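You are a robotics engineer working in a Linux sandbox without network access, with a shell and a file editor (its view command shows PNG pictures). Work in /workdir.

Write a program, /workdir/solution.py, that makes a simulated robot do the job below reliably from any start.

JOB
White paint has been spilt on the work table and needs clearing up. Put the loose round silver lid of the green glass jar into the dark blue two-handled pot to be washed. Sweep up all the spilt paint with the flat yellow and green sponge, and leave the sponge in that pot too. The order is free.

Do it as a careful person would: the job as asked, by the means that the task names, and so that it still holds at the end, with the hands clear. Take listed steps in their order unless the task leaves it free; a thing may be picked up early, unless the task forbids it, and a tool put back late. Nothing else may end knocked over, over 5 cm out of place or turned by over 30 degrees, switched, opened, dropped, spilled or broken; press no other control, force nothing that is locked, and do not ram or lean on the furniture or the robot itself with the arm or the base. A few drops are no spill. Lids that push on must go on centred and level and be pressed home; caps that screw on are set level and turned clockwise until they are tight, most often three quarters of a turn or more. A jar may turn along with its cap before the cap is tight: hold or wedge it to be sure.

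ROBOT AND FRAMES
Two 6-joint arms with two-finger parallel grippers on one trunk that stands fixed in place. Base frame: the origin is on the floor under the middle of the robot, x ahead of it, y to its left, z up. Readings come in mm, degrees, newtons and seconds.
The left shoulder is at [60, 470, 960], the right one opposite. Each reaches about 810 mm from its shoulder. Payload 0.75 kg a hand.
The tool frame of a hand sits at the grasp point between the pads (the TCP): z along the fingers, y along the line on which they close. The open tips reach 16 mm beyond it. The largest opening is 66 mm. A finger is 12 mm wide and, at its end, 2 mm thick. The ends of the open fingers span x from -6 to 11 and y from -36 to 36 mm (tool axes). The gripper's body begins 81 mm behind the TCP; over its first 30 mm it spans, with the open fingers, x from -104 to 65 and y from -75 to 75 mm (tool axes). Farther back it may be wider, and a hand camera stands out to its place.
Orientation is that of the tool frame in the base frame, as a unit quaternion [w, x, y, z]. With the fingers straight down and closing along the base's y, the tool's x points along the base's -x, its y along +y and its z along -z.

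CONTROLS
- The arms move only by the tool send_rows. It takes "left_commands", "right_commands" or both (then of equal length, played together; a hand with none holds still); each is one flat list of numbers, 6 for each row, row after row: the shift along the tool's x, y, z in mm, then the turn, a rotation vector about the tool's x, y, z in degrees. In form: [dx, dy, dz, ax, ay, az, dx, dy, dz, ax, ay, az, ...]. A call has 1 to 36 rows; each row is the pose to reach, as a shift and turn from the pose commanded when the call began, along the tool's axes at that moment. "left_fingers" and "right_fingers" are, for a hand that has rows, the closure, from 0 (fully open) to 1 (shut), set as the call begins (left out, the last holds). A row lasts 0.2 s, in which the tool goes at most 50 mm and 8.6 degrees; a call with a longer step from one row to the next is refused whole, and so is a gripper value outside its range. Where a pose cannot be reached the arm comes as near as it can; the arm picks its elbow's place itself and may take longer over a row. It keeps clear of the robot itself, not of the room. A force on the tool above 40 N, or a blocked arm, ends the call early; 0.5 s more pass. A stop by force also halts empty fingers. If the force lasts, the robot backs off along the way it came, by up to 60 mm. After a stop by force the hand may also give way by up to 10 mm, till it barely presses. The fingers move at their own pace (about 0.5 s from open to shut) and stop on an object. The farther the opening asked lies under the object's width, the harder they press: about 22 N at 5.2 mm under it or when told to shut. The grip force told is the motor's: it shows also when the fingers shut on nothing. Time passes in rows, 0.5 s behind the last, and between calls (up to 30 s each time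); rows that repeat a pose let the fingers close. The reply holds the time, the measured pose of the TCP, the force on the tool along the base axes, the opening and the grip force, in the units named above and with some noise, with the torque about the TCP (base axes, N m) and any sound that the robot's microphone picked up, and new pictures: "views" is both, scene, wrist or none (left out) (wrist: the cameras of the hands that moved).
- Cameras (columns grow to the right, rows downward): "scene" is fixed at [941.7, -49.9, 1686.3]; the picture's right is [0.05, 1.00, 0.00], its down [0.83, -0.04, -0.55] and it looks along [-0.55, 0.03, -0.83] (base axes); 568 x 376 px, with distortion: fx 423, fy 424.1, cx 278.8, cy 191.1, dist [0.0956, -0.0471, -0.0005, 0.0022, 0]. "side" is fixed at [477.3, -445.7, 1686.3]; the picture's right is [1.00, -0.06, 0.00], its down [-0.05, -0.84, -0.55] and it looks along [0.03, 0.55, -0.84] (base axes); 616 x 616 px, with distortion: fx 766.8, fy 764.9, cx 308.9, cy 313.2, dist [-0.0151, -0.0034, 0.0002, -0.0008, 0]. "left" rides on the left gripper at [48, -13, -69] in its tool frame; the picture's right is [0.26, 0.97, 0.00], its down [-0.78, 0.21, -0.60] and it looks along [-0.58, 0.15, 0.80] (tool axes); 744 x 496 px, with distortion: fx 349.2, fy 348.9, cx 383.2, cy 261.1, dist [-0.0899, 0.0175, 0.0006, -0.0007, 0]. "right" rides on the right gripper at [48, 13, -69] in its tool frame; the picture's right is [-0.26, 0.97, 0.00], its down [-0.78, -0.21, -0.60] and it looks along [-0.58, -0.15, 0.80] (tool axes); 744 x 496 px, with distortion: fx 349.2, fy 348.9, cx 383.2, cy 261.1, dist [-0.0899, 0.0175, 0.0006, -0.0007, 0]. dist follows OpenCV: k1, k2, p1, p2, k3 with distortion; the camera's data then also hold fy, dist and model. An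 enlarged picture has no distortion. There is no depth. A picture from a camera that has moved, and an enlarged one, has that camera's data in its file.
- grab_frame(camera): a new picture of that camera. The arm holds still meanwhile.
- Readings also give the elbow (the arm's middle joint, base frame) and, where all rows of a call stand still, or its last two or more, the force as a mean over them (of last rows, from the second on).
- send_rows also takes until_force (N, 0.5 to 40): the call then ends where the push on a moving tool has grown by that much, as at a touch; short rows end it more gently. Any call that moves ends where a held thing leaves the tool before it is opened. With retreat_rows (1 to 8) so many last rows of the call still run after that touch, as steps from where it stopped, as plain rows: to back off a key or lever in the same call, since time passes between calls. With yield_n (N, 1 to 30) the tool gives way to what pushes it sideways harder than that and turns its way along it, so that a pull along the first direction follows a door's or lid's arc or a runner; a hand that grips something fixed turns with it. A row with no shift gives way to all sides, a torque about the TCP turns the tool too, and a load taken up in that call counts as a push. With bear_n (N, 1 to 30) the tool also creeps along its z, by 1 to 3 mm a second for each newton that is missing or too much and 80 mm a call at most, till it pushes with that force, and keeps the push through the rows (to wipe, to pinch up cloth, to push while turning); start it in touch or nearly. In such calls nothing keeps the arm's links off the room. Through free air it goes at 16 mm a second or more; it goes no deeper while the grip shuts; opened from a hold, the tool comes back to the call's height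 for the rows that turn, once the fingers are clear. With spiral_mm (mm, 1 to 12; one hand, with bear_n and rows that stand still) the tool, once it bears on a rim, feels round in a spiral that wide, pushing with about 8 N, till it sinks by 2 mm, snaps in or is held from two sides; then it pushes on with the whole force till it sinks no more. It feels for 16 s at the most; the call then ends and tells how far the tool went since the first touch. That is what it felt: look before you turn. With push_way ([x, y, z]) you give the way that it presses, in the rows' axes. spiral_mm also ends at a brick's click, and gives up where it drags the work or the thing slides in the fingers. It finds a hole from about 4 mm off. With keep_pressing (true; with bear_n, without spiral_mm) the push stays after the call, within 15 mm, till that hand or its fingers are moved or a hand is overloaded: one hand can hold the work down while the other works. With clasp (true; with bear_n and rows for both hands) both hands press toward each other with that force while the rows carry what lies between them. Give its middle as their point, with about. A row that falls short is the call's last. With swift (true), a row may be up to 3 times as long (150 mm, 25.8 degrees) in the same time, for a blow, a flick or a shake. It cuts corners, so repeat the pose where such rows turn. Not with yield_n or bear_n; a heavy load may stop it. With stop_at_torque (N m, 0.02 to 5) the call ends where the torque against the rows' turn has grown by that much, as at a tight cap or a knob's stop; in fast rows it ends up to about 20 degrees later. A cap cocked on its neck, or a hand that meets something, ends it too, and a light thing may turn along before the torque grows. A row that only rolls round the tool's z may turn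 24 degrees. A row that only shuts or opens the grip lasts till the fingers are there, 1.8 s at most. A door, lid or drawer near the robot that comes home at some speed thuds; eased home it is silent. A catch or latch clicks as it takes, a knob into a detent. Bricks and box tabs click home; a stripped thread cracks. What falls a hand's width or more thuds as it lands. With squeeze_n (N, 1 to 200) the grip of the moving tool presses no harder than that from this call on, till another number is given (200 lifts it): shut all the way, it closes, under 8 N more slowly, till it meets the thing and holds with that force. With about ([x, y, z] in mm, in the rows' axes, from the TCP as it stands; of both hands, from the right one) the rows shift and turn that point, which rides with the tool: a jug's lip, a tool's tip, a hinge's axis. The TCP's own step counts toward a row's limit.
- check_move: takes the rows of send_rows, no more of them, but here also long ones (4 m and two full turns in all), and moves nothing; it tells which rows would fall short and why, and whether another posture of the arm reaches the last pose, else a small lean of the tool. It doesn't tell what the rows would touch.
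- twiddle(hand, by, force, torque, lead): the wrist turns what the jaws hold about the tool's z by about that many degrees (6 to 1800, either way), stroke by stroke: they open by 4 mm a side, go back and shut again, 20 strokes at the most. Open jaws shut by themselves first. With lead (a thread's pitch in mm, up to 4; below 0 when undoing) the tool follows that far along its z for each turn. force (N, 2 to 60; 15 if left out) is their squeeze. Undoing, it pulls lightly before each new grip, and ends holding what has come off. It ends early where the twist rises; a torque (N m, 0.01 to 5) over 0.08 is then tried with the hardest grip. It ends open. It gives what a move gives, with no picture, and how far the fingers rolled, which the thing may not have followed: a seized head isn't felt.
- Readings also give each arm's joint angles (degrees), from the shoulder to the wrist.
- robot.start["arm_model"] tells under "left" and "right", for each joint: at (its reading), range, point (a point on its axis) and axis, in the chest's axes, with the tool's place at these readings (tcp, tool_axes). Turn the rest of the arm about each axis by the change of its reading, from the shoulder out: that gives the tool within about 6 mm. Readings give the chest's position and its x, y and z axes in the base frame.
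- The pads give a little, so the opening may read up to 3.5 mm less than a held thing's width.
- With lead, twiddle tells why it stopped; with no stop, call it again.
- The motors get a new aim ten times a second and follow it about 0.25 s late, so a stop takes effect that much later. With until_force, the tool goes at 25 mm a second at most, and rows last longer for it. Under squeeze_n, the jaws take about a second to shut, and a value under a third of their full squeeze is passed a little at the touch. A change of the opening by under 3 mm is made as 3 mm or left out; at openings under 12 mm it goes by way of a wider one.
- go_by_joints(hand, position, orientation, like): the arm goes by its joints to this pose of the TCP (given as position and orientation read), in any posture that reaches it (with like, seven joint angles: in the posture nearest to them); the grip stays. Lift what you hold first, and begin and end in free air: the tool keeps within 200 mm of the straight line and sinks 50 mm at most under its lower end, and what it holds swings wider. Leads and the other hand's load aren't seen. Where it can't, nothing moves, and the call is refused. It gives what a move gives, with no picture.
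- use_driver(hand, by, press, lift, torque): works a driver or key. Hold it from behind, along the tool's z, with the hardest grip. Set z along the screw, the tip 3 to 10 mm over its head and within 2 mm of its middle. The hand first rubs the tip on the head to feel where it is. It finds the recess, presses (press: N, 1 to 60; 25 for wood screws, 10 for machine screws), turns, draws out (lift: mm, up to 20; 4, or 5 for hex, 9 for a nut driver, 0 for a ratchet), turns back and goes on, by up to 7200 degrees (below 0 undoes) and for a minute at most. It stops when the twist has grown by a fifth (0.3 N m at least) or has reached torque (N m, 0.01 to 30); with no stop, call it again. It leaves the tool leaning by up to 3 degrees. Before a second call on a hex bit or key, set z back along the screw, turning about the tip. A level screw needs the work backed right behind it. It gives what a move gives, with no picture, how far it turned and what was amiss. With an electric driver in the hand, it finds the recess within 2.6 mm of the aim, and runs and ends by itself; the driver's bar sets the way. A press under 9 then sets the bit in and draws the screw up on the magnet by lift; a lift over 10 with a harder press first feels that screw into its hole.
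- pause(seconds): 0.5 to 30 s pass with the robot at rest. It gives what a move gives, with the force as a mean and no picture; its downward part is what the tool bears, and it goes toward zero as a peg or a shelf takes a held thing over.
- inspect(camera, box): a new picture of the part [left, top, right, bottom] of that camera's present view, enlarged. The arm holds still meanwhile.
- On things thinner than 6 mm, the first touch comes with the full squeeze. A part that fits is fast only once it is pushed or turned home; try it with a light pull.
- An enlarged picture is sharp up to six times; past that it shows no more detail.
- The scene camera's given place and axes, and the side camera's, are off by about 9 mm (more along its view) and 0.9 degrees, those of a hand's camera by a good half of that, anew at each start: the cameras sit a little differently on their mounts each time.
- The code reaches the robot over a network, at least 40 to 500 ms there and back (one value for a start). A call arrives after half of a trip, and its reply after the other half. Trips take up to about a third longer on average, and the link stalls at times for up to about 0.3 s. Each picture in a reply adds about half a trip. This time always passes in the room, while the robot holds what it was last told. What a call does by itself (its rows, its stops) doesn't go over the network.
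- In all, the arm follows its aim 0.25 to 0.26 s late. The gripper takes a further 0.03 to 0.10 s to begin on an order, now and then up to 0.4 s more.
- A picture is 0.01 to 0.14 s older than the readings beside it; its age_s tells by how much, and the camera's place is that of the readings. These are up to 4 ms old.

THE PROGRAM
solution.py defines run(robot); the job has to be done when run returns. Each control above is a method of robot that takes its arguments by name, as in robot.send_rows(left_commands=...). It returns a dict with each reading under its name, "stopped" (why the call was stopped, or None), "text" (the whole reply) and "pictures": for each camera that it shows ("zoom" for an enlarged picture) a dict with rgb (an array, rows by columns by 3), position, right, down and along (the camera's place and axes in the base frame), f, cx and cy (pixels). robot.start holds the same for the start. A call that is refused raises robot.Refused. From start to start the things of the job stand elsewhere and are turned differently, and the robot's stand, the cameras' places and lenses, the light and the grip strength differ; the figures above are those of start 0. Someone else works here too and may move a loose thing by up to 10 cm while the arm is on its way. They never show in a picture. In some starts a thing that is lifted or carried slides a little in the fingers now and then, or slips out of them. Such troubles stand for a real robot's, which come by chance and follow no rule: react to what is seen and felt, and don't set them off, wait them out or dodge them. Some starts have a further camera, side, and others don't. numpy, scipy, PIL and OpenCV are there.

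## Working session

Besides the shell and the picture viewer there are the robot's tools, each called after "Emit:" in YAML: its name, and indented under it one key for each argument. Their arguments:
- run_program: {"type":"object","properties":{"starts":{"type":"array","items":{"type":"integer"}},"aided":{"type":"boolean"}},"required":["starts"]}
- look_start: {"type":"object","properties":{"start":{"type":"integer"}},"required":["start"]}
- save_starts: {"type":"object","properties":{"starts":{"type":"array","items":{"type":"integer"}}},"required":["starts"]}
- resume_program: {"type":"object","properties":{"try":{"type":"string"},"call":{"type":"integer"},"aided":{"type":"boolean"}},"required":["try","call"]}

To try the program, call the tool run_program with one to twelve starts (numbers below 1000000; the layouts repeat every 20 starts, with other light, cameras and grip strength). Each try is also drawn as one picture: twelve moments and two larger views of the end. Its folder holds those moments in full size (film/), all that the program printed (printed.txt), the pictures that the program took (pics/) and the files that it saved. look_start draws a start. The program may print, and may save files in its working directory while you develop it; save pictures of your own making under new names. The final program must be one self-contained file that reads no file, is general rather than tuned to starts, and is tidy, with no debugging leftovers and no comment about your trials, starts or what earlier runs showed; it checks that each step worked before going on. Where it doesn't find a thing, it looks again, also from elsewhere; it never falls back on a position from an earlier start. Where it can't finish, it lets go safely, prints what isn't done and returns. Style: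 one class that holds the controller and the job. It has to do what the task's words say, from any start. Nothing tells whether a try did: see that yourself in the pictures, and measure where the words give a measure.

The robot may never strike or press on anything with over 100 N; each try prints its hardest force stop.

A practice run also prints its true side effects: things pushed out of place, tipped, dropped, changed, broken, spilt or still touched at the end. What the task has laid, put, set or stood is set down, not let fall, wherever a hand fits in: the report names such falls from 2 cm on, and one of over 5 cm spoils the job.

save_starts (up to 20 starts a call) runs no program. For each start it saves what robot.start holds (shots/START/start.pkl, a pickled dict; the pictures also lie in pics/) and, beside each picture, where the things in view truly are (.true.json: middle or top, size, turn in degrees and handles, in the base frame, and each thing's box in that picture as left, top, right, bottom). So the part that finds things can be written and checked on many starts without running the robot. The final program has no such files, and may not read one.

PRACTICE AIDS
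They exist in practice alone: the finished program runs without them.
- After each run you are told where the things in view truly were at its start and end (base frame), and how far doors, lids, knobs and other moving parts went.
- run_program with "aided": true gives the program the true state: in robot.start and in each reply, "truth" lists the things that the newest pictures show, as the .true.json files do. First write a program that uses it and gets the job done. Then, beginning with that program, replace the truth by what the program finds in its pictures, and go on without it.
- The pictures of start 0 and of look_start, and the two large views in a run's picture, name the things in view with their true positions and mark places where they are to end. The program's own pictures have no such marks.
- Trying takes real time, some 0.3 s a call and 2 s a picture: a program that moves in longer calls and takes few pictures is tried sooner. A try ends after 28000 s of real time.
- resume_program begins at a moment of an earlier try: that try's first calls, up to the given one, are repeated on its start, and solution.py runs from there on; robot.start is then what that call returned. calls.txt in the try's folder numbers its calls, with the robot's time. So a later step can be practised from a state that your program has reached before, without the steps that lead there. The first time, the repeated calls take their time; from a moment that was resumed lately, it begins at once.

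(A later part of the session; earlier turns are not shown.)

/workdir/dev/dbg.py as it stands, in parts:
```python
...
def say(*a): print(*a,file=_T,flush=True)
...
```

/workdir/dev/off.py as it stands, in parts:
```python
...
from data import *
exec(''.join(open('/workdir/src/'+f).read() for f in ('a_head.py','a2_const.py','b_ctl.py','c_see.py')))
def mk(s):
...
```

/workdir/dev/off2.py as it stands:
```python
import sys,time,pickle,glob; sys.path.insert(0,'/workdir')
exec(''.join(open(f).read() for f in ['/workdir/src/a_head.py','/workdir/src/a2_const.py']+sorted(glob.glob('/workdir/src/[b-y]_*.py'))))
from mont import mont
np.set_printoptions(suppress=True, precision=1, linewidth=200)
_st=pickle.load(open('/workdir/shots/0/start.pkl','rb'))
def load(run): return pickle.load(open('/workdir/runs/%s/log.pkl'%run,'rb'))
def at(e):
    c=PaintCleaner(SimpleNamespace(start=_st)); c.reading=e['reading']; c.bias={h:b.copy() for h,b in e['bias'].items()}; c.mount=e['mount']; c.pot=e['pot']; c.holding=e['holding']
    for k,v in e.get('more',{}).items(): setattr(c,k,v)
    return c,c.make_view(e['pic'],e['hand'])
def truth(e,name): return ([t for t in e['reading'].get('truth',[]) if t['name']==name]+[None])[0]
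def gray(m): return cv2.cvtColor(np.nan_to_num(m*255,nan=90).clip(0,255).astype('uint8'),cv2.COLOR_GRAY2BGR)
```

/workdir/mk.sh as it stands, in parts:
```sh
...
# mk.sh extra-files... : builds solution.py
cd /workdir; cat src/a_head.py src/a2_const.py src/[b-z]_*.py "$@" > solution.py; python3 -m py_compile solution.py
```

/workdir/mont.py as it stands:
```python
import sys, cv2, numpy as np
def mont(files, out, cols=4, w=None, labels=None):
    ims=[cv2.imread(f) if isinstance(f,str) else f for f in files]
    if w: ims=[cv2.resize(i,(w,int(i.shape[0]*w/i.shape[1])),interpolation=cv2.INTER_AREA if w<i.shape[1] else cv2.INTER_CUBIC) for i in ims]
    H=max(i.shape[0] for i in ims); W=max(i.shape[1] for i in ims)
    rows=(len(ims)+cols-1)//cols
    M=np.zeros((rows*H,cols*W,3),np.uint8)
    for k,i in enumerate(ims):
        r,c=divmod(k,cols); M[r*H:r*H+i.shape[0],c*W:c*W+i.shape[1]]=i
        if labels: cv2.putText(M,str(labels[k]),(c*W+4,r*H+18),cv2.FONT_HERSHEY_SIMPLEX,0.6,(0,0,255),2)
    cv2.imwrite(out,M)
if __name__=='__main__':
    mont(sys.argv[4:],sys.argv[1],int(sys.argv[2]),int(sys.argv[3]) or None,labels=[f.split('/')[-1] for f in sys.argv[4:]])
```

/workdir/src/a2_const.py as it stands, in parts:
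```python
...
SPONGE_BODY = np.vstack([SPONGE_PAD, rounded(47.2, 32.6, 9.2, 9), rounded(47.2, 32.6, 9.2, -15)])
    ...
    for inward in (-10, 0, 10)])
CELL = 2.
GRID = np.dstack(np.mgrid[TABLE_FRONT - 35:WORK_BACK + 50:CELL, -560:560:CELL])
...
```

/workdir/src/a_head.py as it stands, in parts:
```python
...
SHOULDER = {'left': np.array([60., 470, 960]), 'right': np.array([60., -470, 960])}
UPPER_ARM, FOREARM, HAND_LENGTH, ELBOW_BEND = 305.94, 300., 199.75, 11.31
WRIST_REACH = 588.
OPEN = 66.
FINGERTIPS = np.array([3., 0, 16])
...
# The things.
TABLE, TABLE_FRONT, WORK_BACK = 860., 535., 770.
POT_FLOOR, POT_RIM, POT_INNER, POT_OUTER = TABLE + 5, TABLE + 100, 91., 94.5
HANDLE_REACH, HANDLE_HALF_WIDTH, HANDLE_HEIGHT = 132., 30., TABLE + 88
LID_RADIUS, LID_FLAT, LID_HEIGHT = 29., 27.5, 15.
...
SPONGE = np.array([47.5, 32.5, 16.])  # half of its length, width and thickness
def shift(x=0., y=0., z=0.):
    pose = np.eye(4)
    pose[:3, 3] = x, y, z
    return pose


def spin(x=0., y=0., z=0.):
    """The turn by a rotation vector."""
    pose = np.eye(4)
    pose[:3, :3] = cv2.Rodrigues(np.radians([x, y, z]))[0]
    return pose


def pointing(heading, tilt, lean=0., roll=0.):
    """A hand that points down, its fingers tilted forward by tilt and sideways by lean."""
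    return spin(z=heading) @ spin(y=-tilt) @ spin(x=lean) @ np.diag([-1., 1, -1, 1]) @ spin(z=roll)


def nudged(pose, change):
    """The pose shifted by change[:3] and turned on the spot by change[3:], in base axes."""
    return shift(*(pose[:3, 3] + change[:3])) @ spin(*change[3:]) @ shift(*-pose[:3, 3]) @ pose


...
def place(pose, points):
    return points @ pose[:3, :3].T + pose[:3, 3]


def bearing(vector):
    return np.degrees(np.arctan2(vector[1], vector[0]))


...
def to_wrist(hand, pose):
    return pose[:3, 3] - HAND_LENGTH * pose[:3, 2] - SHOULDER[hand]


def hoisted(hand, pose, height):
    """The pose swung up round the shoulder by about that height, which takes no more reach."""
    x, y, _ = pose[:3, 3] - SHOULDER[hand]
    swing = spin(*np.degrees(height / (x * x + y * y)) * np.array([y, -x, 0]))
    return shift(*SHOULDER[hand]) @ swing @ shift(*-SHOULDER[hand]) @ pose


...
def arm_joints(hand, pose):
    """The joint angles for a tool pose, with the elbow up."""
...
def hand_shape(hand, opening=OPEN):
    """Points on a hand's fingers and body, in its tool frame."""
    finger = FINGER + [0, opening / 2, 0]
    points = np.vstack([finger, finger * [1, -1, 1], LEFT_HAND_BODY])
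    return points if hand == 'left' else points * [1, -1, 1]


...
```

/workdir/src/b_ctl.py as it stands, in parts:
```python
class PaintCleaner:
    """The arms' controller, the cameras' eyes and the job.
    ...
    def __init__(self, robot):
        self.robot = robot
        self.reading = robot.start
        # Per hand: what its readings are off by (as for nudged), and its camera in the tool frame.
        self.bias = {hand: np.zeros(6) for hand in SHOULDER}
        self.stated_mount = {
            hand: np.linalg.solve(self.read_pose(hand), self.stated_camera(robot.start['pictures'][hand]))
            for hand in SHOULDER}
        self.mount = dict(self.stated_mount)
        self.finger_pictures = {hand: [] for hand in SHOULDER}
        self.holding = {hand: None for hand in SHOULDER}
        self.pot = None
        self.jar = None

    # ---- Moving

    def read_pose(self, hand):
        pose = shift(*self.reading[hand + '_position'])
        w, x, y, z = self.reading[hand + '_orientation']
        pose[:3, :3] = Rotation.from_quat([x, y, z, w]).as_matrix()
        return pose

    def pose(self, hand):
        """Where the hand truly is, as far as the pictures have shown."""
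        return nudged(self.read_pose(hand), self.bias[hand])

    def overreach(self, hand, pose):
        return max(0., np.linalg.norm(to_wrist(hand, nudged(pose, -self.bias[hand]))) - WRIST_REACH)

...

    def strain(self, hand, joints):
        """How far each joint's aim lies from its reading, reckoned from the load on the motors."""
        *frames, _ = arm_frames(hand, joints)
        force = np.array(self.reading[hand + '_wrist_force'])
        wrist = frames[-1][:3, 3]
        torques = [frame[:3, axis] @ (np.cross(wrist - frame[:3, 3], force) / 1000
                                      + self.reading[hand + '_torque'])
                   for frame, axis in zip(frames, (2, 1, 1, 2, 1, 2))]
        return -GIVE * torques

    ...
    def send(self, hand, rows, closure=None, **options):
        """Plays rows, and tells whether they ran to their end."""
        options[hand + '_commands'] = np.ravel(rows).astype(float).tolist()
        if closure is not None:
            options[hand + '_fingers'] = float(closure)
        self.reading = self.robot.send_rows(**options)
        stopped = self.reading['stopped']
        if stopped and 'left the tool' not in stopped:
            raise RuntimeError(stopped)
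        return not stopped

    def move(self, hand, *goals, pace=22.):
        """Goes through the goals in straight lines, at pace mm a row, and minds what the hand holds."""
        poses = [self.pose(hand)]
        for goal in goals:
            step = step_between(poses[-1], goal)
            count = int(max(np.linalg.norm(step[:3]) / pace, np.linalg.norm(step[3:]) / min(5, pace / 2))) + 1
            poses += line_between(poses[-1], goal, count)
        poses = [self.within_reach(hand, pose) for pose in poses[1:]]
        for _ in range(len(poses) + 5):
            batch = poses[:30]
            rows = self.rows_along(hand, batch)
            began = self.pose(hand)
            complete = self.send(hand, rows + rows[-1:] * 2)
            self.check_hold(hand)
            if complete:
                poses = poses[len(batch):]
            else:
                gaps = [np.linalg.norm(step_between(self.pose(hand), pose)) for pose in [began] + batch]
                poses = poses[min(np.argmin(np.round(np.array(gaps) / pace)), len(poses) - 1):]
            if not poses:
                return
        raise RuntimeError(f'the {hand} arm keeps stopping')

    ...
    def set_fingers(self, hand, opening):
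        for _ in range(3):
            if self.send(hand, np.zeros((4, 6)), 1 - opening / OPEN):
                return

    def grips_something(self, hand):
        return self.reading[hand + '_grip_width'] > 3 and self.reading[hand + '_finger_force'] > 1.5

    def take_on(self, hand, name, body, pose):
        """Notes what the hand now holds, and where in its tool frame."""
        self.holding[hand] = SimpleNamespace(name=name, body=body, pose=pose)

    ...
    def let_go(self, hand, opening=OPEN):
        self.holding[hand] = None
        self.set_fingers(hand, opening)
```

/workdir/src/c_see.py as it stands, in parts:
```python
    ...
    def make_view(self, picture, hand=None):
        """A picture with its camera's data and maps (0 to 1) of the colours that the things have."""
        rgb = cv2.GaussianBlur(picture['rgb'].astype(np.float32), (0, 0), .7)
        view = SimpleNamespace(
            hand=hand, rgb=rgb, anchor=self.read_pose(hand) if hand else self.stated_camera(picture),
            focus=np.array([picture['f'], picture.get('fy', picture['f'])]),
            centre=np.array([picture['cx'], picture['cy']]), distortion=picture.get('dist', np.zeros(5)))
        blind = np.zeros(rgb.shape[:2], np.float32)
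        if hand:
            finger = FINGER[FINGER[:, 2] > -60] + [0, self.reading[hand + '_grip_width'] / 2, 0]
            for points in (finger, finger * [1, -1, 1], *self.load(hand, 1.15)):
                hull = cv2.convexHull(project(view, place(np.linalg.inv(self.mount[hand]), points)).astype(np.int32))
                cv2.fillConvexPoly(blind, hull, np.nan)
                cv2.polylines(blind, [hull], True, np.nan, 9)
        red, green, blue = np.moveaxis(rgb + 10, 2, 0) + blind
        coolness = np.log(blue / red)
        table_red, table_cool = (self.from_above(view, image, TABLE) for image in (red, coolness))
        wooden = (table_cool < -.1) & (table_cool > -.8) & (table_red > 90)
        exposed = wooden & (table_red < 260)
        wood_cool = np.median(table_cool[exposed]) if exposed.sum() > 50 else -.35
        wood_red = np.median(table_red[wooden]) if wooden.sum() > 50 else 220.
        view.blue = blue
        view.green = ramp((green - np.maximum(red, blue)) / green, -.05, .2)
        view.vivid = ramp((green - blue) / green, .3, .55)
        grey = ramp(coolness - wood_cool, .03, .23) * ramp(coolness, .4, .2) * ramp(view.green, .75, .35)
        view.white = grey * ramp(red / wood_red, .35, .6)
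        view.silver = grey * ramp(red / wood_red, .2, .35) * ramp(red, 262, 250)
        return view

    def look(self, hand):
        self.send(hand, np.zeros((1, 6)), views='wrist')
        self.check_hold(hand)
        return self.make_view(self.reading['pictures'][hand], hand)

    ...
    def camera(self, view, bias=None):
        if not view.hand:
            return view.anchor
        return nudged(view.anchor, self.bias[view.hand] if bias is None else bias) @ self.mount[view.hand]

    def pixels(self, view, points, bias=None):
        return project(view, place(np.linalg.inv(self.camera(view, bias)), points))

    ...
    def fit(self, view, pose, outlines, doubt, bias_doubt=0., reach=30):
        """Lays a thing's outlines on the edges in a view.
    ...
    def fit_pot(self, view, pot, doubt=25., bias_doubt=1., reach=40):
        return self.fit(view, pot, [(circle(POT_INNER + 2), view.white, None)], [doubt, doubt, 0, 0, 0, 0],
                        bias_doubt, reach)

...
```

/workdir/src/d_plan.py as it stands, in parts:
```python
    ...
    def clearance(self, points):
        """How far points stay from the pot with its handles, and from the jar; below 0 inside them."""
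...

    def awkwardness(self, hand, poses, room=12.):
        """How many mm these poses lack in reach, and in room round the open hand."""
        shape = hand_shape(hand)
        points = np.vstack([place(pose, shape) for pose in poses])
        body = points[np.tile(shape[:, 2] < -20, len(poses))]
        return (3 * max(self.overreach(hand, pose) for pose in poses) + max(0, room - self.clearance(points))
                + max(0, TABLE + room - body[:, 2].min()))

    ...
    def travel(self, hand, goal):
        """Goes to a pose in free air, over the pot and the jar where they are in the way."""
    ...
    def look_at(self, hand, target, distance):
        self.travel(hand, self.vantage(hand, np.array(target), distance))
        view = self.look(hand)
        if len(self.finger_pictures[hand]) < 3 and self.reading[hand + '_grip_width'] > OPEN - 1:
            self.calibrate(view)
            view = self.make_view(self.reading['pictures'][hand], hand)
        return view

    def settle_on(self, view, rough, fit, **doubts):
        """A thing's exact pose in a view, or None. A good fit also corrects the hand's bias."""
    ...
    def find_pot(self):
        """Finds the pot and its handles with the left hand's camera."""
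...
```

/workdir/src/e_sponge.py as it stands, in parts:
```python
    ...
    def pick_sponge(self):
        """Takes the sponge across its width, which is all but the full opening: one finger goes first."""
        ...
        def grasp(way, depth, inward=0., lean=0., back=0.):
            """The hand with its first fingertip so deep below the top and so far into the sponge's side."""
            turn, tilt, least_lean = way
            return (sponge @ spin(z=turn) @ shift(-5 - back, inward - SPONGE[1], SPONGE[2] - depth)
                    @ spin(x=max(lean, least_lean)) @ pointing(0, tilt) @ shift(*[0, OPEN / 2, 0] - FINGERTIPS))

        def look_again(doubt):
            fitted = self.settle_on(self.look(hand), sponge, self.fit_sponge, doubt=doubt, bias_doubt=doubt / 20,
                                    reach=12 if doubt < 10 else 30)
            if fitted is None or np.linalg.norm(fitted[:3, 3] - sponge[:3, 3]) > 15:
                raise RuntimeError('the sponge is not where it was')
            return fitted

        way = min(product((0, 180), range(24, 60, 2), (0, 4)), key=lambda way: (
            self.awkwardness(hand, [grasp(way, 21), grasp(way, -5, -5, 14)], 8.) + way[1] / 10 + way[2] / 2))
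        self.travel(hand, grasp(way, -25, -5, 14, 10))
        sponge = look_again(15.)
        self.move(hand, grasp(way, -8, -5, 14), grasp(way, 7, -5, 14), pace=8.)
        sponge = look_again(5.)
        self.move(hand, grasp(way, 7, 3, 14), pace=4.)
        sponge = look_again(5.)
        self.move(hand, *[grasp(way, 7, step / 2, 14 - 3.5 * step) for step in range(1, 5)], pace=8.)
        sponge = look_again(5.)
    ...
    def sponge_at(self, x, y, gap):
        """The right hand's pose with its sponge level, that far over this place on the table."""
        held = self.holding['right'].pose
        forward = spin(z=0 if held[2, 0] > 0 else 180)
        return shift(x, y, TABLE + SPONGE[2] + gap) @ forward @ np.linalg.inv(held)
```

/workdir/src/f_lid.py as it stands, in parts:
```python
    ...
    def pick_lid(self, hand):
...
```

View /workdir/view/a.png

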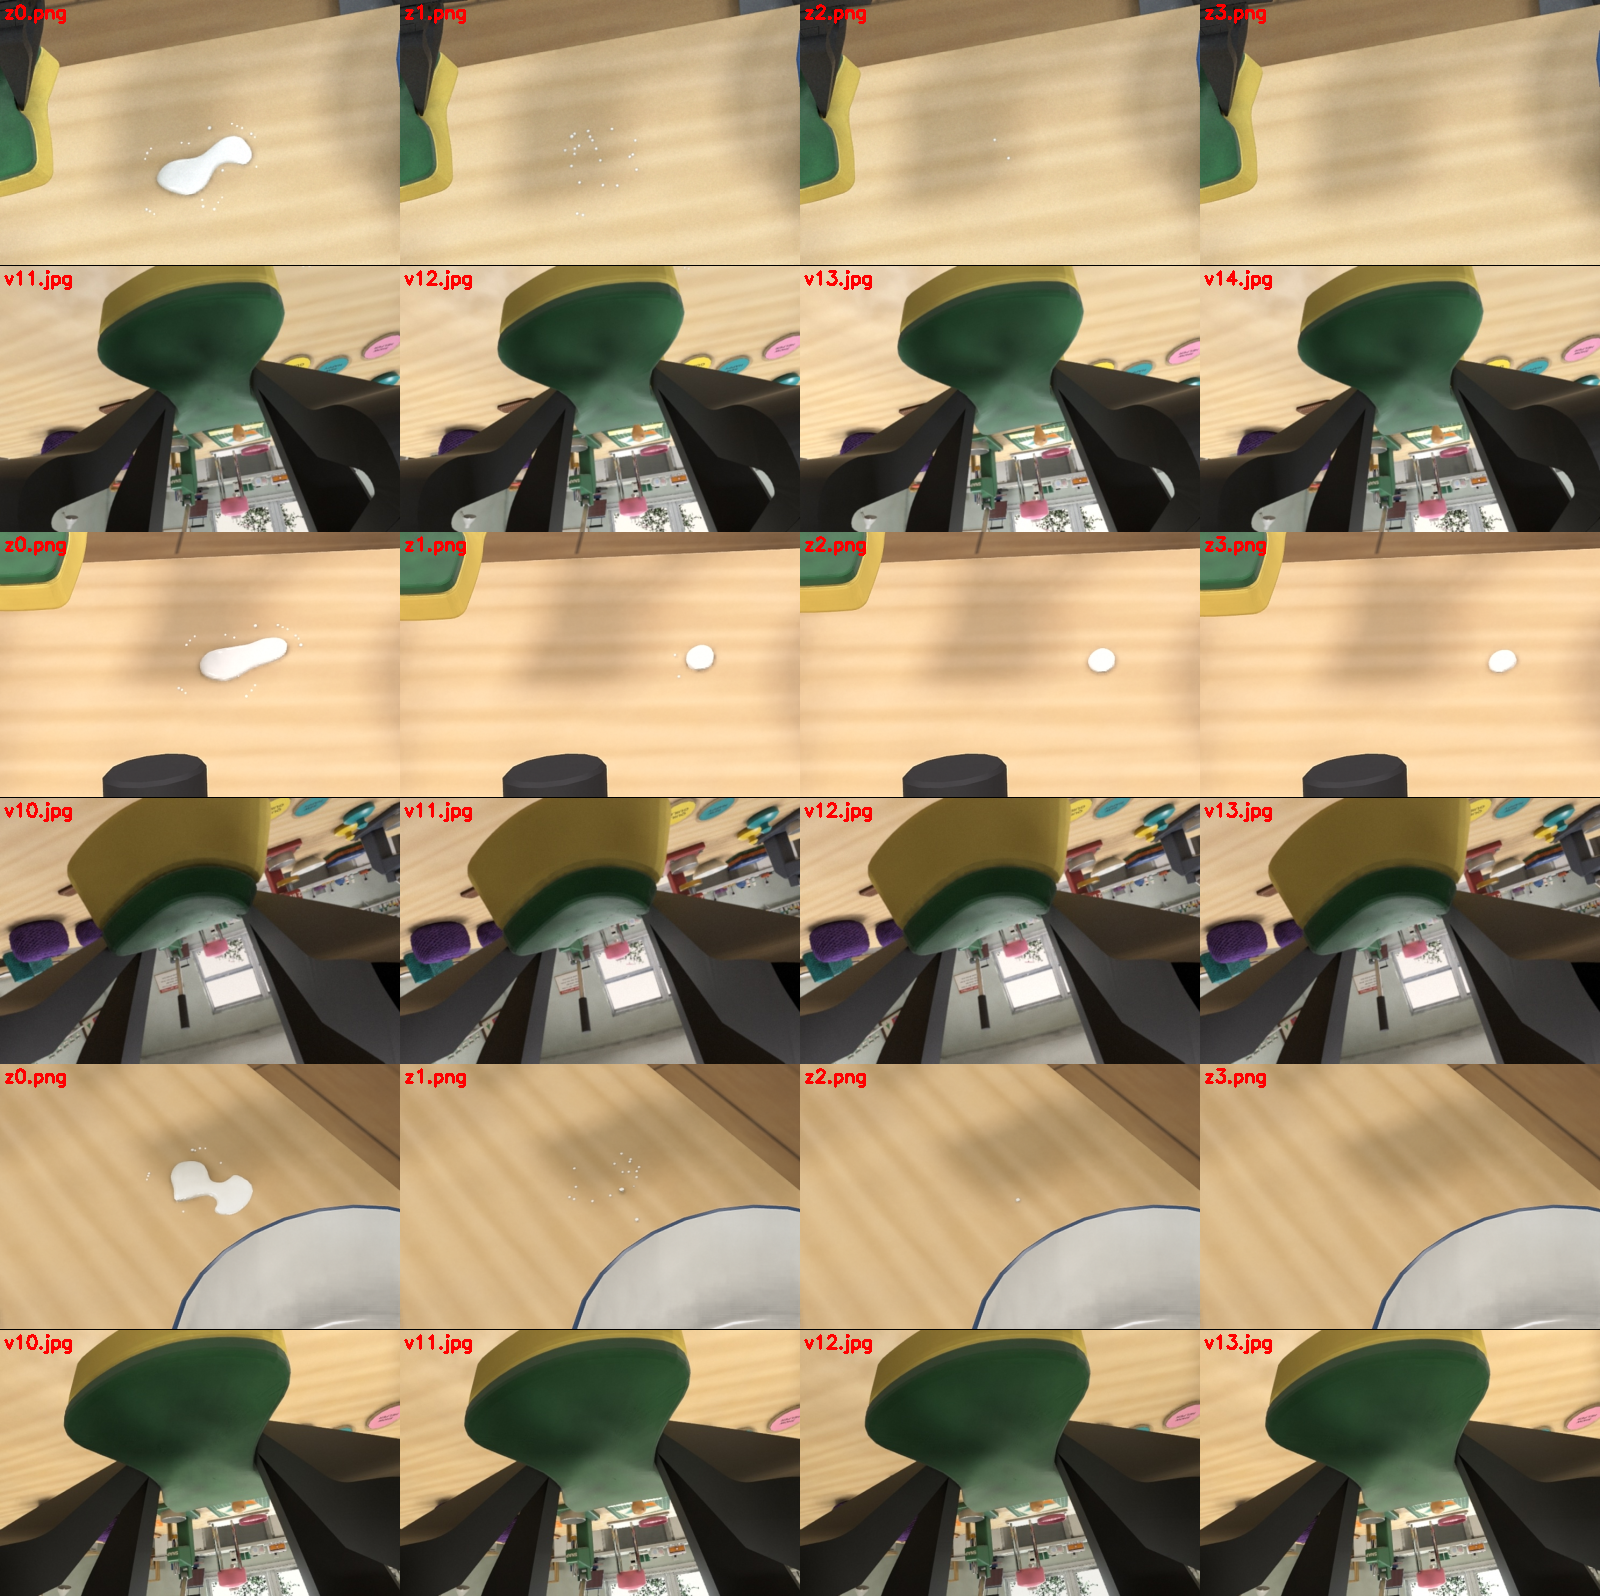

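View /workdir/view/b.png

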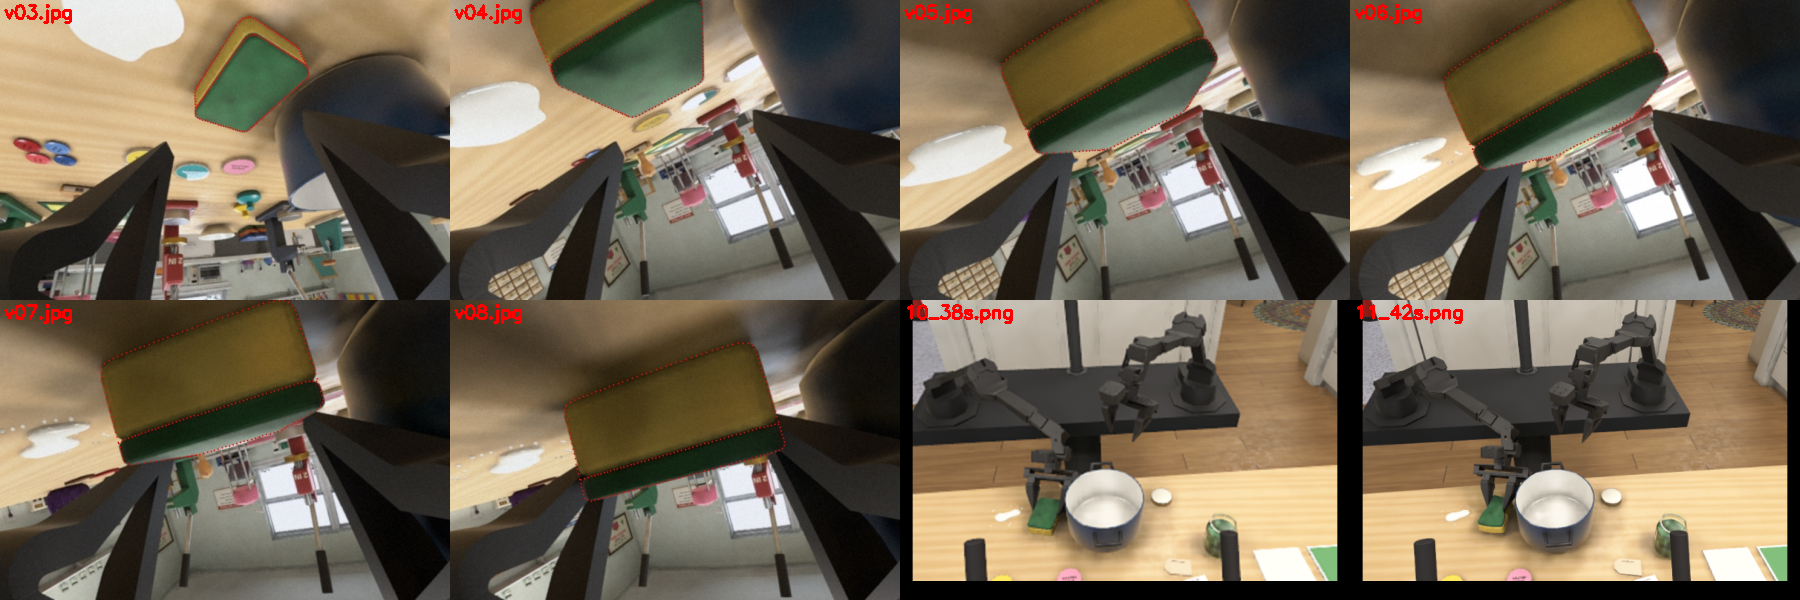

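```bash
cd /workdir; cat > dev/t2.py <<'E'
from off2 import *
import json
l=load('016_start21'); c,v=at(l[-1]); h='right'
print('reach',np.linalg.norm(to_wrist(h,c.read_pose(h))), c.reading['right_joint angles'], c.reading['right_wrist_force'],'clear',c.clearance(place(c.pose(h),hand_shape(h))))
c.bias[h]=np.zeros(6); H=hand_shape(h)
for s in range(20):
    d={}
    for f in glob.glob(f'../shots/{s}/pics/*.true.json'):
        j=json.load(open(f)); j=j if isinstance(j,list) else j.get('things',j)
        for t in j: d[t['name']]=t
    co=np.array(d['sponge']['corners'])[:,:2]; e=max([co[1]-co[0],co[2]-co[1]],key=np.linalg.norm); yaw=np.degrees(np.arctan(e[1]/e[0]))
    sponge=shift(*co.mean(0),876)@spin(z=yaw); c.pot=shift(*d['enamel dye pot']['centre'][:2],960)
    def grasp(tilt,lean,roll=0): return sponge@shift(-5,-SPONGE[1],SPONGE[2]-21)@spin(x=lean)@pointing(0,tilt)@shift(*[0,33,0]-FINGERTIPS)
    t0=min(t for t in range(10,70,2) if c.overreach(h,grasp(t,0))==0 or t==68)
    print(s,co.mean(0).round(),'%.0f'%yaw,'t0',t0,'|',*[' '.join('%3.0f'%c.clearance(place(grasp(t,ln),H)) for t in (20,30,40,50,58))+' |' for ln in (0,8)])
E
cd dev; python3 t2.py; grep -n . ../runs/016_start21/calls.txt | tail -3 | cut -c1-300
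```

```text
reach 589.2327550409165 [46.9, 61.6, 0.0, 38.1, -55.3, 61.7, 84.7] [-22.1, -26.0, 4.0] clear 2.3702216086162764
0 [ 600. -140.] 0 t0 18 |   1   2   5  11  13 |  12  14  16  18  19 |
1 [632. -85.] -13 t0 52 |  -4  -5  -4   0   5 |  10  10  10  11  12 |
2 [600. -90.] 0 t0 30 |  -2   5  10  15  19 |   8  12  17  21  23 |
3 [586. -32.] 15 t0 34 |  31  41  47  48  49 |  37  45  49  49  50 |
4 [600. -90.] 0 t0 30 |  10  15  20  24  28 |  21  24  27  31  34 |
5 [600. -90.] 0 t0 30 |  17  25  30  35  39 |  28  32  37  41  43 |
6 [638. -85.] 10 t0 36 |   3  10  15  20  24 |  13  18  22  26  28 |
7 [600. -90.] 0 t0 30 |  31  40  41  42  45 |  40  46  51  54  54 |
8 [600. -90.] 0 t0 30 |  11  17  23  27  30 |  22  26  29  33  36 |
9 [642. -82.] -1 t0 44 |  -3  -1   1   6   8 |   8   9  11  13  15 |
10 [ 641. -144.] -3 t0 30 |  -8  -9  -9  -8  -3 |   2   2   2   3   3 |
11 [600. -90.] 0 t0 30 |  17  25  30  35  39 |  28  32  37  41  43 |
12 [595. -82.] -6 t0 32 |   8  12  18  22  25 |  19  22  25  28  31 |
13 [661. -83.] 7 t0 44 |  -3  -0   3   7  10 |   8  10  12  14  16 |
14 [573. -84.] -6 t0 26 |  25  31  31  31  32 |  34  39  42  43  43 |
15 [613. -88.] 3 t0 32 |  12  18  24  28  32 |  21  26  30  34  36 |
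16 [594. -79.] -4 t0 32 |  10  16  22  27  27 |  19  24  28  33  35 |
17 [600. -90.] 0 t0 30 |  17  25  30  35  39 |  28  32  37  41  43 |
18 [600. -90.] 0 t0 30 |  17  25  30  35  39 |  28  32  37  41  43 |
19 [600. -90.] 0 t0 30 |  27  35  41  46  47 |  37  42  47  51  52 |
17:17 38.5 s send_rows
18:18 40.3 s send_rows
19:19 41.7 s send_rows
```

```bash
cd /workdir/dev; sed -i 's/shift(-5,-SPONGE/shift(-24,-SPONGE/; s/if c.overreach(h,grasp(t,0))==0/if np.linalg.norm(to_wrist(h,grasp(t,0)))<576/; s/for ln in (0,8)/for ln in (0,5)/' t2.py; python3 t2.py | awk 'NR==2||NR==3||NR==4||NR==8||NR==11||NR==12||NR==15'
```

```text
0 [ 600. -140.] 0 t0 18 |   5   9  15  19  22 |  12  16  19  23  26 |
1 [632. -85.] -13 t0 54 |  -0   0   2   9  11 |   7   9  11  13  15 |
2 [600. -90.] 0 t0 28 |   8  16  22  28  28 |  14  20  26  31  32 |
6 [638. -85.] 10 t0 34 |  13  21  27  32  35 |  19  25  30  35  37 |
9 [642. -82.] -1 t0 44 |   0   5  10  14  17 |   7  11  14  18  21 |
10 [ 641. -144.] -3 t0 28 |  -8  -7  -3   0   2 |  -2  -0   2   4   6 |
13 [661. -83.] 7 t0 42 |   2   6  12  16  19 |   8  12  16  20  23 |
```

```bash
cd /workdir/dev; cat > t3.py <<'E'
from off2 import *
print([j['range'] for j in _st['arm_model']['left']['joints']] if 'joints' in _st['arm_model']['left'] else {k:v for k,v in _st['arm_model']['left'].items() if k=='range'} or list(_st['arm_model']['left']))
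c=PaintCleaner(SimpleNamespace(start=_st)); H={h:hand_shape(h)[::3] for h in SHOULDER}
def right(t,back=0): return shift(-24,0,-5)@pointing(0,t)@shift(*-FINGERTIPS)@shift(z=-back)
def left(t,back=0): return shift(28,13,0)@spin(x=-90)@pointing(180,t)@shift(*-FINGERTIPS)@shift(z=-back)
def sp(x): return shift(*x[:3])@spin(z=x[3])@spin(y=x[4])@spin(x=x[5])
def cost(x,ts,tl,show=False):
    S=sp(x); k=0
    for h,P in [('right',S@right(t,b)) for t in ts for b in (0,40)]+[('left',S@left(tl,b)) for b in (0,70)]:
        q=arm_joints(h,P); r=np.linalg.norm(to_wrist(h,P)); pts=place(P,H[h]); cl=min(c.clearance(pts),pts[:,2].min()-TABLE)
        k+=max(0,r-565)+max(0,25-cl)+max(0,abs(q[3])-130)+max(0,q[4]-105)+max(0,20-q[4])+max(0,abs(q[5])-130)
        if show: print('   ',h,'r %.0f cl %.0f'%(r,cl),q.round())
    return k+max(0,25-c.clearance(place(S,SPONGE_BODY)))+max(0,595-x[0])+(x[2]-900)/20
for pot in ((585,70),(585,10),(619,120)):
    c.pot=shift(*pot,960)
    r=differential_evolution(cost,[(560,660),(-160,60),(920,1150),(0,170),(-60,60),(-120,120)],args=((20,55),40),seed=1,popsize=10,maxiter=60,polish=False)
    print(pot,r.x.round(),'%.1f'%r.fun); cost(r.x,(20,55),40,pot==(585,70))
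E
python3 t3.py
```

```text
Traceback (most recent call last):
  File "/workdir/dev/t3.py", line 2, in <module>
    print([j['range'] for j in _st['arm_model']['left']['joints']] if 'joints' in _st['arm_model']['left'] else {k:v for k,v in _st['arm_model']['left'].items() if k=='range'} or list(_st['arm_model']['left']))
                                                                                  ^^^
NameError: name '_st' is not defined
```

```bash
cd /workdir/dev; sed -i 's/_st\b/ST/g' off2.py t3.py; python3 t3.py 2>&1 | cut -c1-250
```

```text
{'range': [[-175.0, 175.0], [-104.0, 70.0], [0.0, 0.0], [2.0, 178.0], [-175.0, 175.0], [-105.0, 126.0], [-175.0, 175.0]]}
(585, 70) [595. -46. 994.  76. -45.   7.] 4.7
    right r 564 cl 36 [ 23.  47.  54.  67.  58. -82.]
    right r 551 cl 76 [ 20.  41.  61.  68.  61. -85.]
    right r 535 cl 33 [  22.   53.   67.  116.   69. -123.]
    right r 515 cl 27 [  18.   50.   75.  115.   74. -126.]
    left r 562 cl 27 [-44.  40.  55.   6.  26. 118.]
    left r 518 cl 63 [-44.  25.  74.   7.  23. 116.]
(585, 10) [ 596.  -45. 1030.   80.  -46.    0.] 6.5
(619, 120) [ 595.  -93. 1042.   73.  -23.  -14.] 7.1
```

```bash
cd /workdir; python3 - <<'E'
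from dev.ed import *
sub('a_head.py','WRIST_REACH = 588.','EASY_REACH, FULL_REACH = 572., 586.  # from shoulder to wrist')
sub('a_head.py','TABLE, TABLE_FRONT, WORK_BACK = 860., 535., 770.','TABLE, TABLE_FRONT, WORK_BACK = 860., 535., 765.')
cut('b_ctl.py','    def overreach','    def strain','''    def reach(self, hand, pose):
        return np.linalg.norm(to_wrist(hand, nudged(pose, -self.bias[hand])))

    def within_reach(self, hand, pose):
        """The pose, drawn in where it would all but straighten the elbow."""
        outward = to_wrist(hand, pose)
        return shift(*outward / np.linalg.norm(outward) * min(0., FULL_REACH + 4 - self.reach(hand, pose))) @ pose

''')
cut('b_ctl.py',"        stopped = self.reading['stopped']","    def move(","""        stopped = self.reading['stopped']
        # A soft load can seem to leave the hand, and a stretched arm reads its own friction as force.
        harmless = stopped and ('left the tool' in stopped or self.reach(hand, self.pose(hand)) > EASY_REACH)
        if stopped and not harmless:
            raise RuntimeError(stopped)
        return not stopped

""")
sub('b_ctl.py',"        for _ in range(len(poses) + 5):","        for _ in range(len(poses) // 10 + 4):")
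sub('b_ctl.py',"        self.jar = None\n","        self.jar = None\n        self.pot_home = None\n        self.lid_in_pot = None\n")
sub('d_plan.py',"        return (3 * max(self.overreach(hand, pose) for pose in poses) + max(0, room - self.clearance(points))","        return (self.stretch(hand, poses) + max(0, room - self.clearance(points))")
sub('d_plan.py',"    def awkwardness",'''    def stretch(self, hand, poses):
        """A cost for poses at the end of the arm's reach."""
        reach = max(self.reach(hand, pose) for pose in poses)
        return max(0, reach - EASY_REACH) / 2 + max(0, reach - FULL_REACH) * 5

    def awkwardness''')
sub('e_sponge.py',"shift(-5 - back, inward","shift(-24 - back, inward")
sub('e_sponge.py',"range(24, 60, 2), (0, 4))","range(24, 60, 2), (0, 4, 7))")
sub('e_sponge.py',"way[1] / 10 + way[2] / 2","way[1] / 4 + way[2] / 2")
sub('a2_const.py','CELL = 2.','''HANDOVER = shift(595, -50, 1035) @ spin(z=78) @ spin(y=-45)  # a pose of the sponge that suits both arms
CELL = 2.''')
sub('c_see.py',"        view.blue = blue\n","        view.blue, view.coolness = blue, coolness\n")
E
cat >> src/e_sponge.py <<'E'

    def hand_over(self):
        """Passes the sponge to the left hand, which reaches deeper into the pot, and which takes it by its faces."""
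        held = self.holding['right'].pose
        if held[2, 0] < 0:
            held = held @ spin(z=180)
        self.travel('right', HANDOVER @ np.linalg.inv(held))
        sponge = self.pose('right') @ held

        def grasp(back=0.):
            return sponge @ shift(26, 10) @ spin(x=-90) @ pointing(180, 40) @ shift(*-FINGERTIPS) @ shift(z=-back)

        self.travel('left', grasp(75))
        view = self.look('left')
        sponge, _, share = self.fit_free_end(view, sponge)
        self.move('left', grasp(50), grasp(), pace=10.)
        self.look('left')
        taken = np.linalg.solve(self.pose('left'), sponge)
        self.set_fingers('left', 10.)
        if not self.grips_something('left'):
            raise RuntimeError('the left hand missed the sponge')
        self.take_on('left', 'sponge', SPONGE_BODY, shift(y=-taken[1, 3]) @ taken)
        self.let_go('right')
        self.move('right', self.pose('right') @ shift(z=-70), pace=10.)
        self.look('left')
E
cat >> src/c_see.py <<'E'

    def fit_free_end(self, view, sponge):
        outlines = [(SPONGE_BODY, np.maximum(view.green, view.vivid), lambda points: points[:, 0] > 5)]
        return self.fit(view, sponge, outlines, [8, 8, 8, 3, 3, 3])
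E
cat > src/g_pot.py <<'E'

    # ---- The pot

    def slide_pot(self, goal):
        """Slides the pot by its near handle until its middle is at the goal."""
        hand = 'left'
        way = shift(*goal - self.pot[:2, 3])

        def grasp(tilt, roll, back=0.):
            return (self.pot @ shift(-HANDLE_REACH, 0, HANDLE_HEIGHT - POT_RIM) @ pointing(0, tilt, roll=roll)
                    @ shift(-3, 0, -6 - back))

        roll = min((90, -90), key=lambda roll: abs(arm_joints(hand, grasp(20, roll))[5]))
        tilt = min(range(0, 61, 5), key=lambda tilt: tilt / 10 + self.stretch(
            hand, [grasp(tilt, roll, 45), grasp(tilt, roll), way @ grasp(tilt, roll)]))
        self.set_fingers(hand, 34.)
        self.travel(hand, grasp(tilt, roll, 45))
        self.fit_pot(self.look(hand), self.pot, 4., .3, 12)
        self.move(hand, grasp(tilt, roll), pace=8.)
        self.look(hand)
        self.set_fingers(hand, 0.)
        if not self.grips_something(hand):
            raise RuntimeError('the fingers missed the handle')
        self.move(hand, way @ self.pose(hand), pace=6.)
        self.look(hand)
        self.pot = way @ self.pot
        self.let_go(hand, 34.)
        self.move(hand, self.pose(hand) @ shift(z=-45), pace=10.)
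        self.let_go(hand)
        self.find_pot()

    def sinking_room(self, points, margin=7.):
        """How far points can sink till they touch the pot's floor or come near its rim, a handle or the table."""
        x, y, _ = np.abs(place(np.linalg.inv(self.pot), points)).T
        radius = np.hypot(x, y)
        floors = np.select([radius < POT_INNER - margin, radius < POT_OUTER + margin,
                            (x < HANDLE_REACH + 4 + margin) & (y < HANDLE_HALF_WIDTH + 4 + margin)],
                           [POT_FLOOR, POT_RIM + margin, HANDLE_HEIGHT + 4 + margin], TABLE + margin)
        return (points[:, 2] - floors).min()

    def lowest_release(self, hand, opening, most_lean):
        """The pose that brings what the hand holds lowest into the pot."""
        [load] = self.load(hand)
        shape = np.vstack([hand_shape(hand, opening), load])
        frame = shift(*self.pot[:3, 3]) @ spin(z=bearing(self.pot[:3, 3] - SHOULDER[hand]))

        def release(way):
            pose = frame @ shift(*way[:2]) @ pointing(*way[2:])
            return shift(z=-self.sinking_room(place(pose, shape))) @ pose

        def cost(way):
            pose = release(way)
            points = place(pose, load)
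            crowding = max(0, np.linalg.norm(points[:, :2] - self.pot[:2, 3], axis=1).max() - POT_INNER + 12)
            if self.lid_in_pot is not None:
                lid = place(self.pot, self.lid_in_pot)
                crowding += max(0, LID_RADIUS + 5 - np.linalg.norm(points[:, :2] - lid[:2], axis=1).min()) / 10
            return points[:, 2].mean() + 5 * crowding + self.stretch(hand, [pose]) + abs(way[4]) / 10

        bounds = [(-60, 60), (-60, 60), (-45, 45), (10, 65), (-most_lean, most_lean)]
        return release(differential_evolution(cost, bounds, seed=0, maxiter=80, tol=0, polish=False).x)

    def set_into_pot(self, opening, most_lean):
        """Sets what the left hand holds down in the pot; returns its place there, in the pot's frame."""
        hand = 'left'
        thing = self.holding[hand]
        release = self.lowest_release(hand, opening, most_lean)
        self.travel(hand, hoisted(hand, release, 125))
        pot = self.settle_on(self.look(hand), self.pot, self.fit_pot, doubt=8., bias_doubt=.7, reach=20)
        if pot is None:
            raise RuntimeError('the pot is not where it was')
        self.pot = pot
        release = self.lowest_release(hand, opening, most_lean)
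        self.move(hand, *[hoisted(hand, release, height) for height in (110, 55, 15)], pace=12.)
        self.move(hand, release, pace=4.)
        self.look(hand)
        spot = place(np.linalg.inv(self.pot) @ self.pose(hand), self.load(hand)[0]).mean(0)
        say('release', thing.name, spot + [0, 0, 960], 'reach %.0f' % self.reach(hand, release))
        self.let_go(hand, opening)
        self.look(hand)
        self.move(hand, *[hoisted(hand, release, height) for height in (55, 125)], pace=12.)
        self.look(hand)
        return spot
E
cat > dev/x2.py <<'E'
def run(robot):
    c=PaintCleaner(robot); h='right'
    def tr(n): 
        t=[t for t in c.reading.get('truth',[]) if t['name']==n]; return np.array(t[0]['centre']) if t else None
    c.find_pot(); c.pick_sponge()
    P=np.array([605,[t for t in robot.start['truth'] if t['name']=='jar lid'][0]['centre'][1]-430.])
    S=lambda y,g,x=0: c.sponge_at(P[0]+x,P[1]+y,g)
    c.move(h,S(70,25)); c.move(h,S(70,-8),S(-20,-8),S(-20,20),S(-75,20),S(-75,-8),S(10,-8),S(10,20),S(40,20),S(40,-8),S(40,25),pace=12.)
    c.move(h,S(-200,30,-15))
    for tgt,d in (((P[0],P[1],860),330),):
        v=c.look_at('left',tgt,d); q=c.pixels(v,np.r_[P,860]+np.array([[a,b,0] for a in (-70,90) for b in (-130,130)])); box=np.clip(np.r_[q.min(0),q.max(0)],0,[744,496,744,496])
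        c.reading=robot.inspect(camera='left',box=[int(x) for x in box]); z=c.reading['pictures']['zoom']; say(box,z['rgb'].shape,z['f'],z['cx'],z['cy'],z['along'],c.reading['pictures'].keys(),c.camera(v)[:3,2]); c.make_view(z,'left')
    home=c.pot[:2,3].copy(); c.slide_pot(np.array([585,home[1]+15])); print('slid',c.pot[:2,3],tr('enamel dye pot'),round(bearing(c.pot[:2,0])))
    c.pick_lid('left'); c.lid_in_pot=c.set_into_pot(66,25); c.let_go('left')
    c.hand_over(); c.move('right',shift(450,-300,1100)@pointing(20,30)); c.set_into_pot(50,1); c.let_go('left')
    c.find_pot(); c.slide_pot(home)
E
./mk.sh dev/x2.py dev/dbg.py
```

```text
(no output)
```

Emit:
run_program:
  starts: [21,30,27]
  aided: true

```text
start 21: the program ran to its end; ended at 63 s after 26 calls; force stops 0; side effects: sponge is still touched; picture: runs/017_start21/film.png
truly, at the start (base frame, mm): jar lid middle [590.0, 230.0, 867.0], turned 90.0 degrees; enamel dye pot middle [655.0, 70.0, 910.0], turned -180.0 degrees; sponge middle [632.0, -85.0, 876.0]
truly, at the end (base frame, mm): jar lid middle [590.0, 230.0, 867.0], turned 90.0 degrees; enamel dye pot middle [655.0, 70.0, 910.0], turned -180.0 degrees; sponge middle [584.0, -393.0, 897.0]; coat button middle [800.0, -320.0, 862.0], turned 56.0 degrees; leather fob middle [800.0, -500.0, 863.0], turned 90.0 degrees; coat button middle [800.0, -285.0, 862.0], turned 142.0 degrees; coat button middle [835.0, -320.0, 862.0], turned 165.0 degrees; coat button middle [835.0, -285.0, 862.0], turned -48.0 degrees; leather fob middle [845.0, -480.0, 863.0], turned 87.0 degrees; badge blank middle [810.0, -170.0, 863.0], turned -90.0 degrees; badge blank middle [810.0, -20.0, 863.0], turned -90.0 degrees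; leather fob middle [890.0, -460.0, 863.0], turned 101.0 degrees; badge blank middle [840.0, -95.0, 863.0], turned -90.0 degrees; rubber stamp middle [950.0, -290.0, 899.0], turned -100.0 degrees; plywood hang tag middle [800.0, 229.0, 862.0], turned -101.0 degrees
EXC KeyError('left_position') [('run', 854), ('make_view', 377), ('read_pose', 256)]

start 30: the program ran to its end; ended at 59 s after 26 calls; force stops 0; side effects: sponge is still touched; picture: runs/017_start30/film.png
truly, at the start (base frame, mm): jar lid middle [590.0, 180.0, 867.0], turned 90.0 degrees; enamel dye pot middle [634.0, 4.0, 910.0], turned 0.0 degrees; sponge middle [641.0, -144.0, 876.0]
truly, at the end (base frame, mm): jar lid middle [590.0, 180.0, 867.0], turned 90.0 degrees; enamel dye pot middle [669.0, -79.0, 910.0], turned -3.0 degrees; sponge middle [585.0, -446.0, 903.0]; coat button middle [800.0, -370.0, 862.0], turned 56.0 degrees; leather fob middle [800.0, -550.0, 863.0], turned 90.0 degrees; coat button middle [800.0, -335.0, 862.0], turned 142.0 degrees; coat button middle [835.0, -370.0, 862.0], turned 165.0 degrees; leather fob middle [845.0, -530.0, 863.0], turned 87.0 degrees; coat button middle [835.0, -335.0, 862.0], turned -48.0 degrees; leather fob middle [890.0, -510.0, 863.0], turned 101.0 degrees; badge blank middle [810.0, -220.0, 863.0], turned -90.0 degrees; badge blank middle [810.0, -70.0, 863.0], turned -90.0 degrees; badge blank middle [840.0, -145.0, 863.0], turned -90.0 degrees; rubber stamp middle [950.0, -340.0, 899.0], turned -100.0 degrees; plywood hang tag middle [800.0, 179.0, 862.0], turned -101.0 degrees; yarn cake middle [880.0, -760.0, 900.0], turned -23.0 degrees
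truly, parts that move: badge press ram slides from 0 (shut) to 42 (open) mm: -0 at the start, -0 to -0 on the way, -0 at the end
EXC KeyError('left_position') [('run', 854), ('make_view', 377), ('read_pose', 256)]

start 27: the program ran to its end; ended at 58 s after 27 calls; force stops 0; side effects: sponge is still touched; picture: runs/017_start27/film.png
truly, at the start (base frame, mm): jar lid middle [590.0, 230.0, 867.0], turned 90.0 degrees; enamel dye pot middle [682.0, 67.0, 910.0], turned -178.0 degrees; sponge middle [600.0, -90.0, 876.0]
truly, at the end (base frame, mm): jar lid middle [590.0, 230.0, 867.0], turned 90.0 degrees; enamel dye pot middle [682.0, 67.0, 910.0], turned -178.0 degrees; sponge middle [592.0, -416.0, 908.0]; leather fob middle [800.0, -500.0, 863.0], turned 90.0 degrees; coat button middle [800.0, -320.0, 862.0], turned 56.0 degrees; coat button middle [800.0, -285.0, 862.0], turned 142.0 degrees; coat button middle [835.0, -320.0, 862.0], turned 165.0 degrees; leather fob middle [845.0, -480.0, 863.0], turned 87.0 degrees; coat button middle [835.0, -285.0, 862.0], turned -48.0 degrees; leather fob middle [890.0, -460.0, 863.0], turned 101.0 degrees; badge blank middle [810.0, -20.0, 863.0], turned -90.0 degrees; badge blank middle [810.0, -170.0, 863.0], turned -90.0 degrees; badge blank middle [840.0, -95.0, 863.0], turned -90.0 degrees; rubber stamp middle [950.0, -290.0, 899.0], turned -100.0 degrees; plywood hang tag middle [800.0, 229.0, 862.0], turned -101.0 degrees; yarn cake middle [880.0, -710.0, 900.0], turned -23.0 degrees
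EXC KeyError('left_position') [('run', 854), ('make_view', 377), ('read_pose', 256)]
```

```bash
cd /workdir; cut -c1-130 runs/017_start30/dbg.txt; cd dev; python3 - <<'E'
from off2 import *
for e in load('017_start30'):
    t=truth(e,'enamel dye pot'); print(e['reading']['time'],t and t['centre'],end=' | ')
E
```

```text
      match [602.  18.] 0 0.51
    8 l to [ 468.   70. 1067.  -46.   26.    0.] e [  0.6  -3.4 -11.3] 1.6 Fz -10.6 w 65.9 0.0
      match [628.   4.] 0 0.94
      fit v01 [631.    7.9 960.    0.    0.    0. ] d [3.  3.9 0. ] bias [-2.1  0.5 -0.8] q 0.94
   13 r to [ 551. -244. 1061.   26.   16.    0.] e [-2.7  1.3 -2.4] 1.0 Fz -9.0 w 65.9 0.0
      match [ 634. -150.] 5 1.00
   18 r to [ 594. -186.  980.   29.   24.    0.] e [ 5.4 -2.4  0.6] 0.5 Fz -0.9 w 65.9 0.0
      match [ 636. -150.] 5 1.00
      fit v03 [ 643.8 -144.8  876.     0.     0.    -1.5] d [7.8 5.2 0. ] bias [ 0.3  0.6 -1.8] q 0.98
   23 r to [ 605. -153.  940.   -9.   27.   16.] e [-1.9  1.4 -2.1] 0.4 Fz 5.4 w 65.9 0.1
      fit v04 [ 643.7 -146.5  876.     0.     0.    -1.8] d [-0.1 -1.8  0. ] bias [ 0.5  0.6 -1.7] q 0.98
   26 r to [ 615. -155.  908.   -9.   27.   16.] e [-1.8  0.6 -0. ] 0.2 Fz 5.4 w 65.9 0.1
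      fit v05 [ 643.1 -146.6  876.     0.     0.    -2. ] d [-0.6 -0.1  0. ] bias [ 0.8  0.7 -1.7] q 0.98
   28 r to [ 614. -147.  908.   -9.   27.   16.] e [ 1.8 -0.9 -1.6] 0.4 Fz -1.8 w 65.9 0.1
      fit v06 [ 644.  -145.4  876.     0.     0.    -2.6] d [0.9 1.2 0. ] bias [ 0.8  0.7 -1.6] q 0.97
   31 r to [ 615. -144.  904.   -6.   28.    8.] e [ 1.3 -1.8 -0.2] 0.4 Fz -1.4 w 65.8 0.1
      fit v07 [ 643.7 -145.5  876.     0.     0.    -3.6] d [-0.3 -0.1  0. ] bias [ 0.4  0.8 -1.6] q 0.96
   34 r to [ 615. -145.  890.   -7.   28.    8.] e [0.6 0.1 5.1] 0.6 Fz 5.6 w 65.9 0.0
      fit v08 [ 642.8 -147.4  876.     0.     0.    -4.5] d [-0.9 -1.8  0. ] bias [ 0.  -2.3  0.1] q 0.95
   37 r send 36 w 34.6 5.9
   39 r to [ 618. -143.  925.   -7.   29.    6.] e [-0.3  0.6 -2.9] 0.6 Fz -3.9 w 34.2 5.4
   40 r to [ 578. -182.  920.   -1.   27.    4.] e [-2.5  1.8 -2.5] 0.5 Fz -0.9 w 34.2 5.0
   51 r to [ 578. -212.  920.   -1.   27.    4.] e [0.1 2.5 2.2] 0.4 Fz -8.5 w 34.2 5.0
   55 r to [ 563. -452.  925.   -1.   27.    4.] e [-3.3  3.4 -0.2] 0.9 Fz -3.8 w 34.2 5.0
   58 l to [485. -71. 997. -53.  48.  -0.] e [-0.5  4.4 -1.1] 0.6 Fz -3.2 w 65.9 0.1
[219.2  17.8 532.7 181.9] (500, 744, 3) 779.9 390.1 630.9 [ 0.7 -0.7 -0.1] dict_keys(['zoom']) [ 0.7 -0.7 -0.1]
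0.0 [634.0, 4.0, 910.0] | 8.3 [634.0, 4.0, 910.0] | 14.2 [634.0, 4.0, 910.0] | 18.7 [634.0, 4.0, 910.0] | 23.6 [634.0, 4.0, 910.0] | 26.7 [634.0, 4.0, 910.0] | 29.2 [634.0, 4.0, 910.0] | 32.2 [634.0, 4.0, 910.0] | 35.0 [634.0, 5.0, 910.0] | 58.8 [669.0, -79.0, 910.0] | 
```

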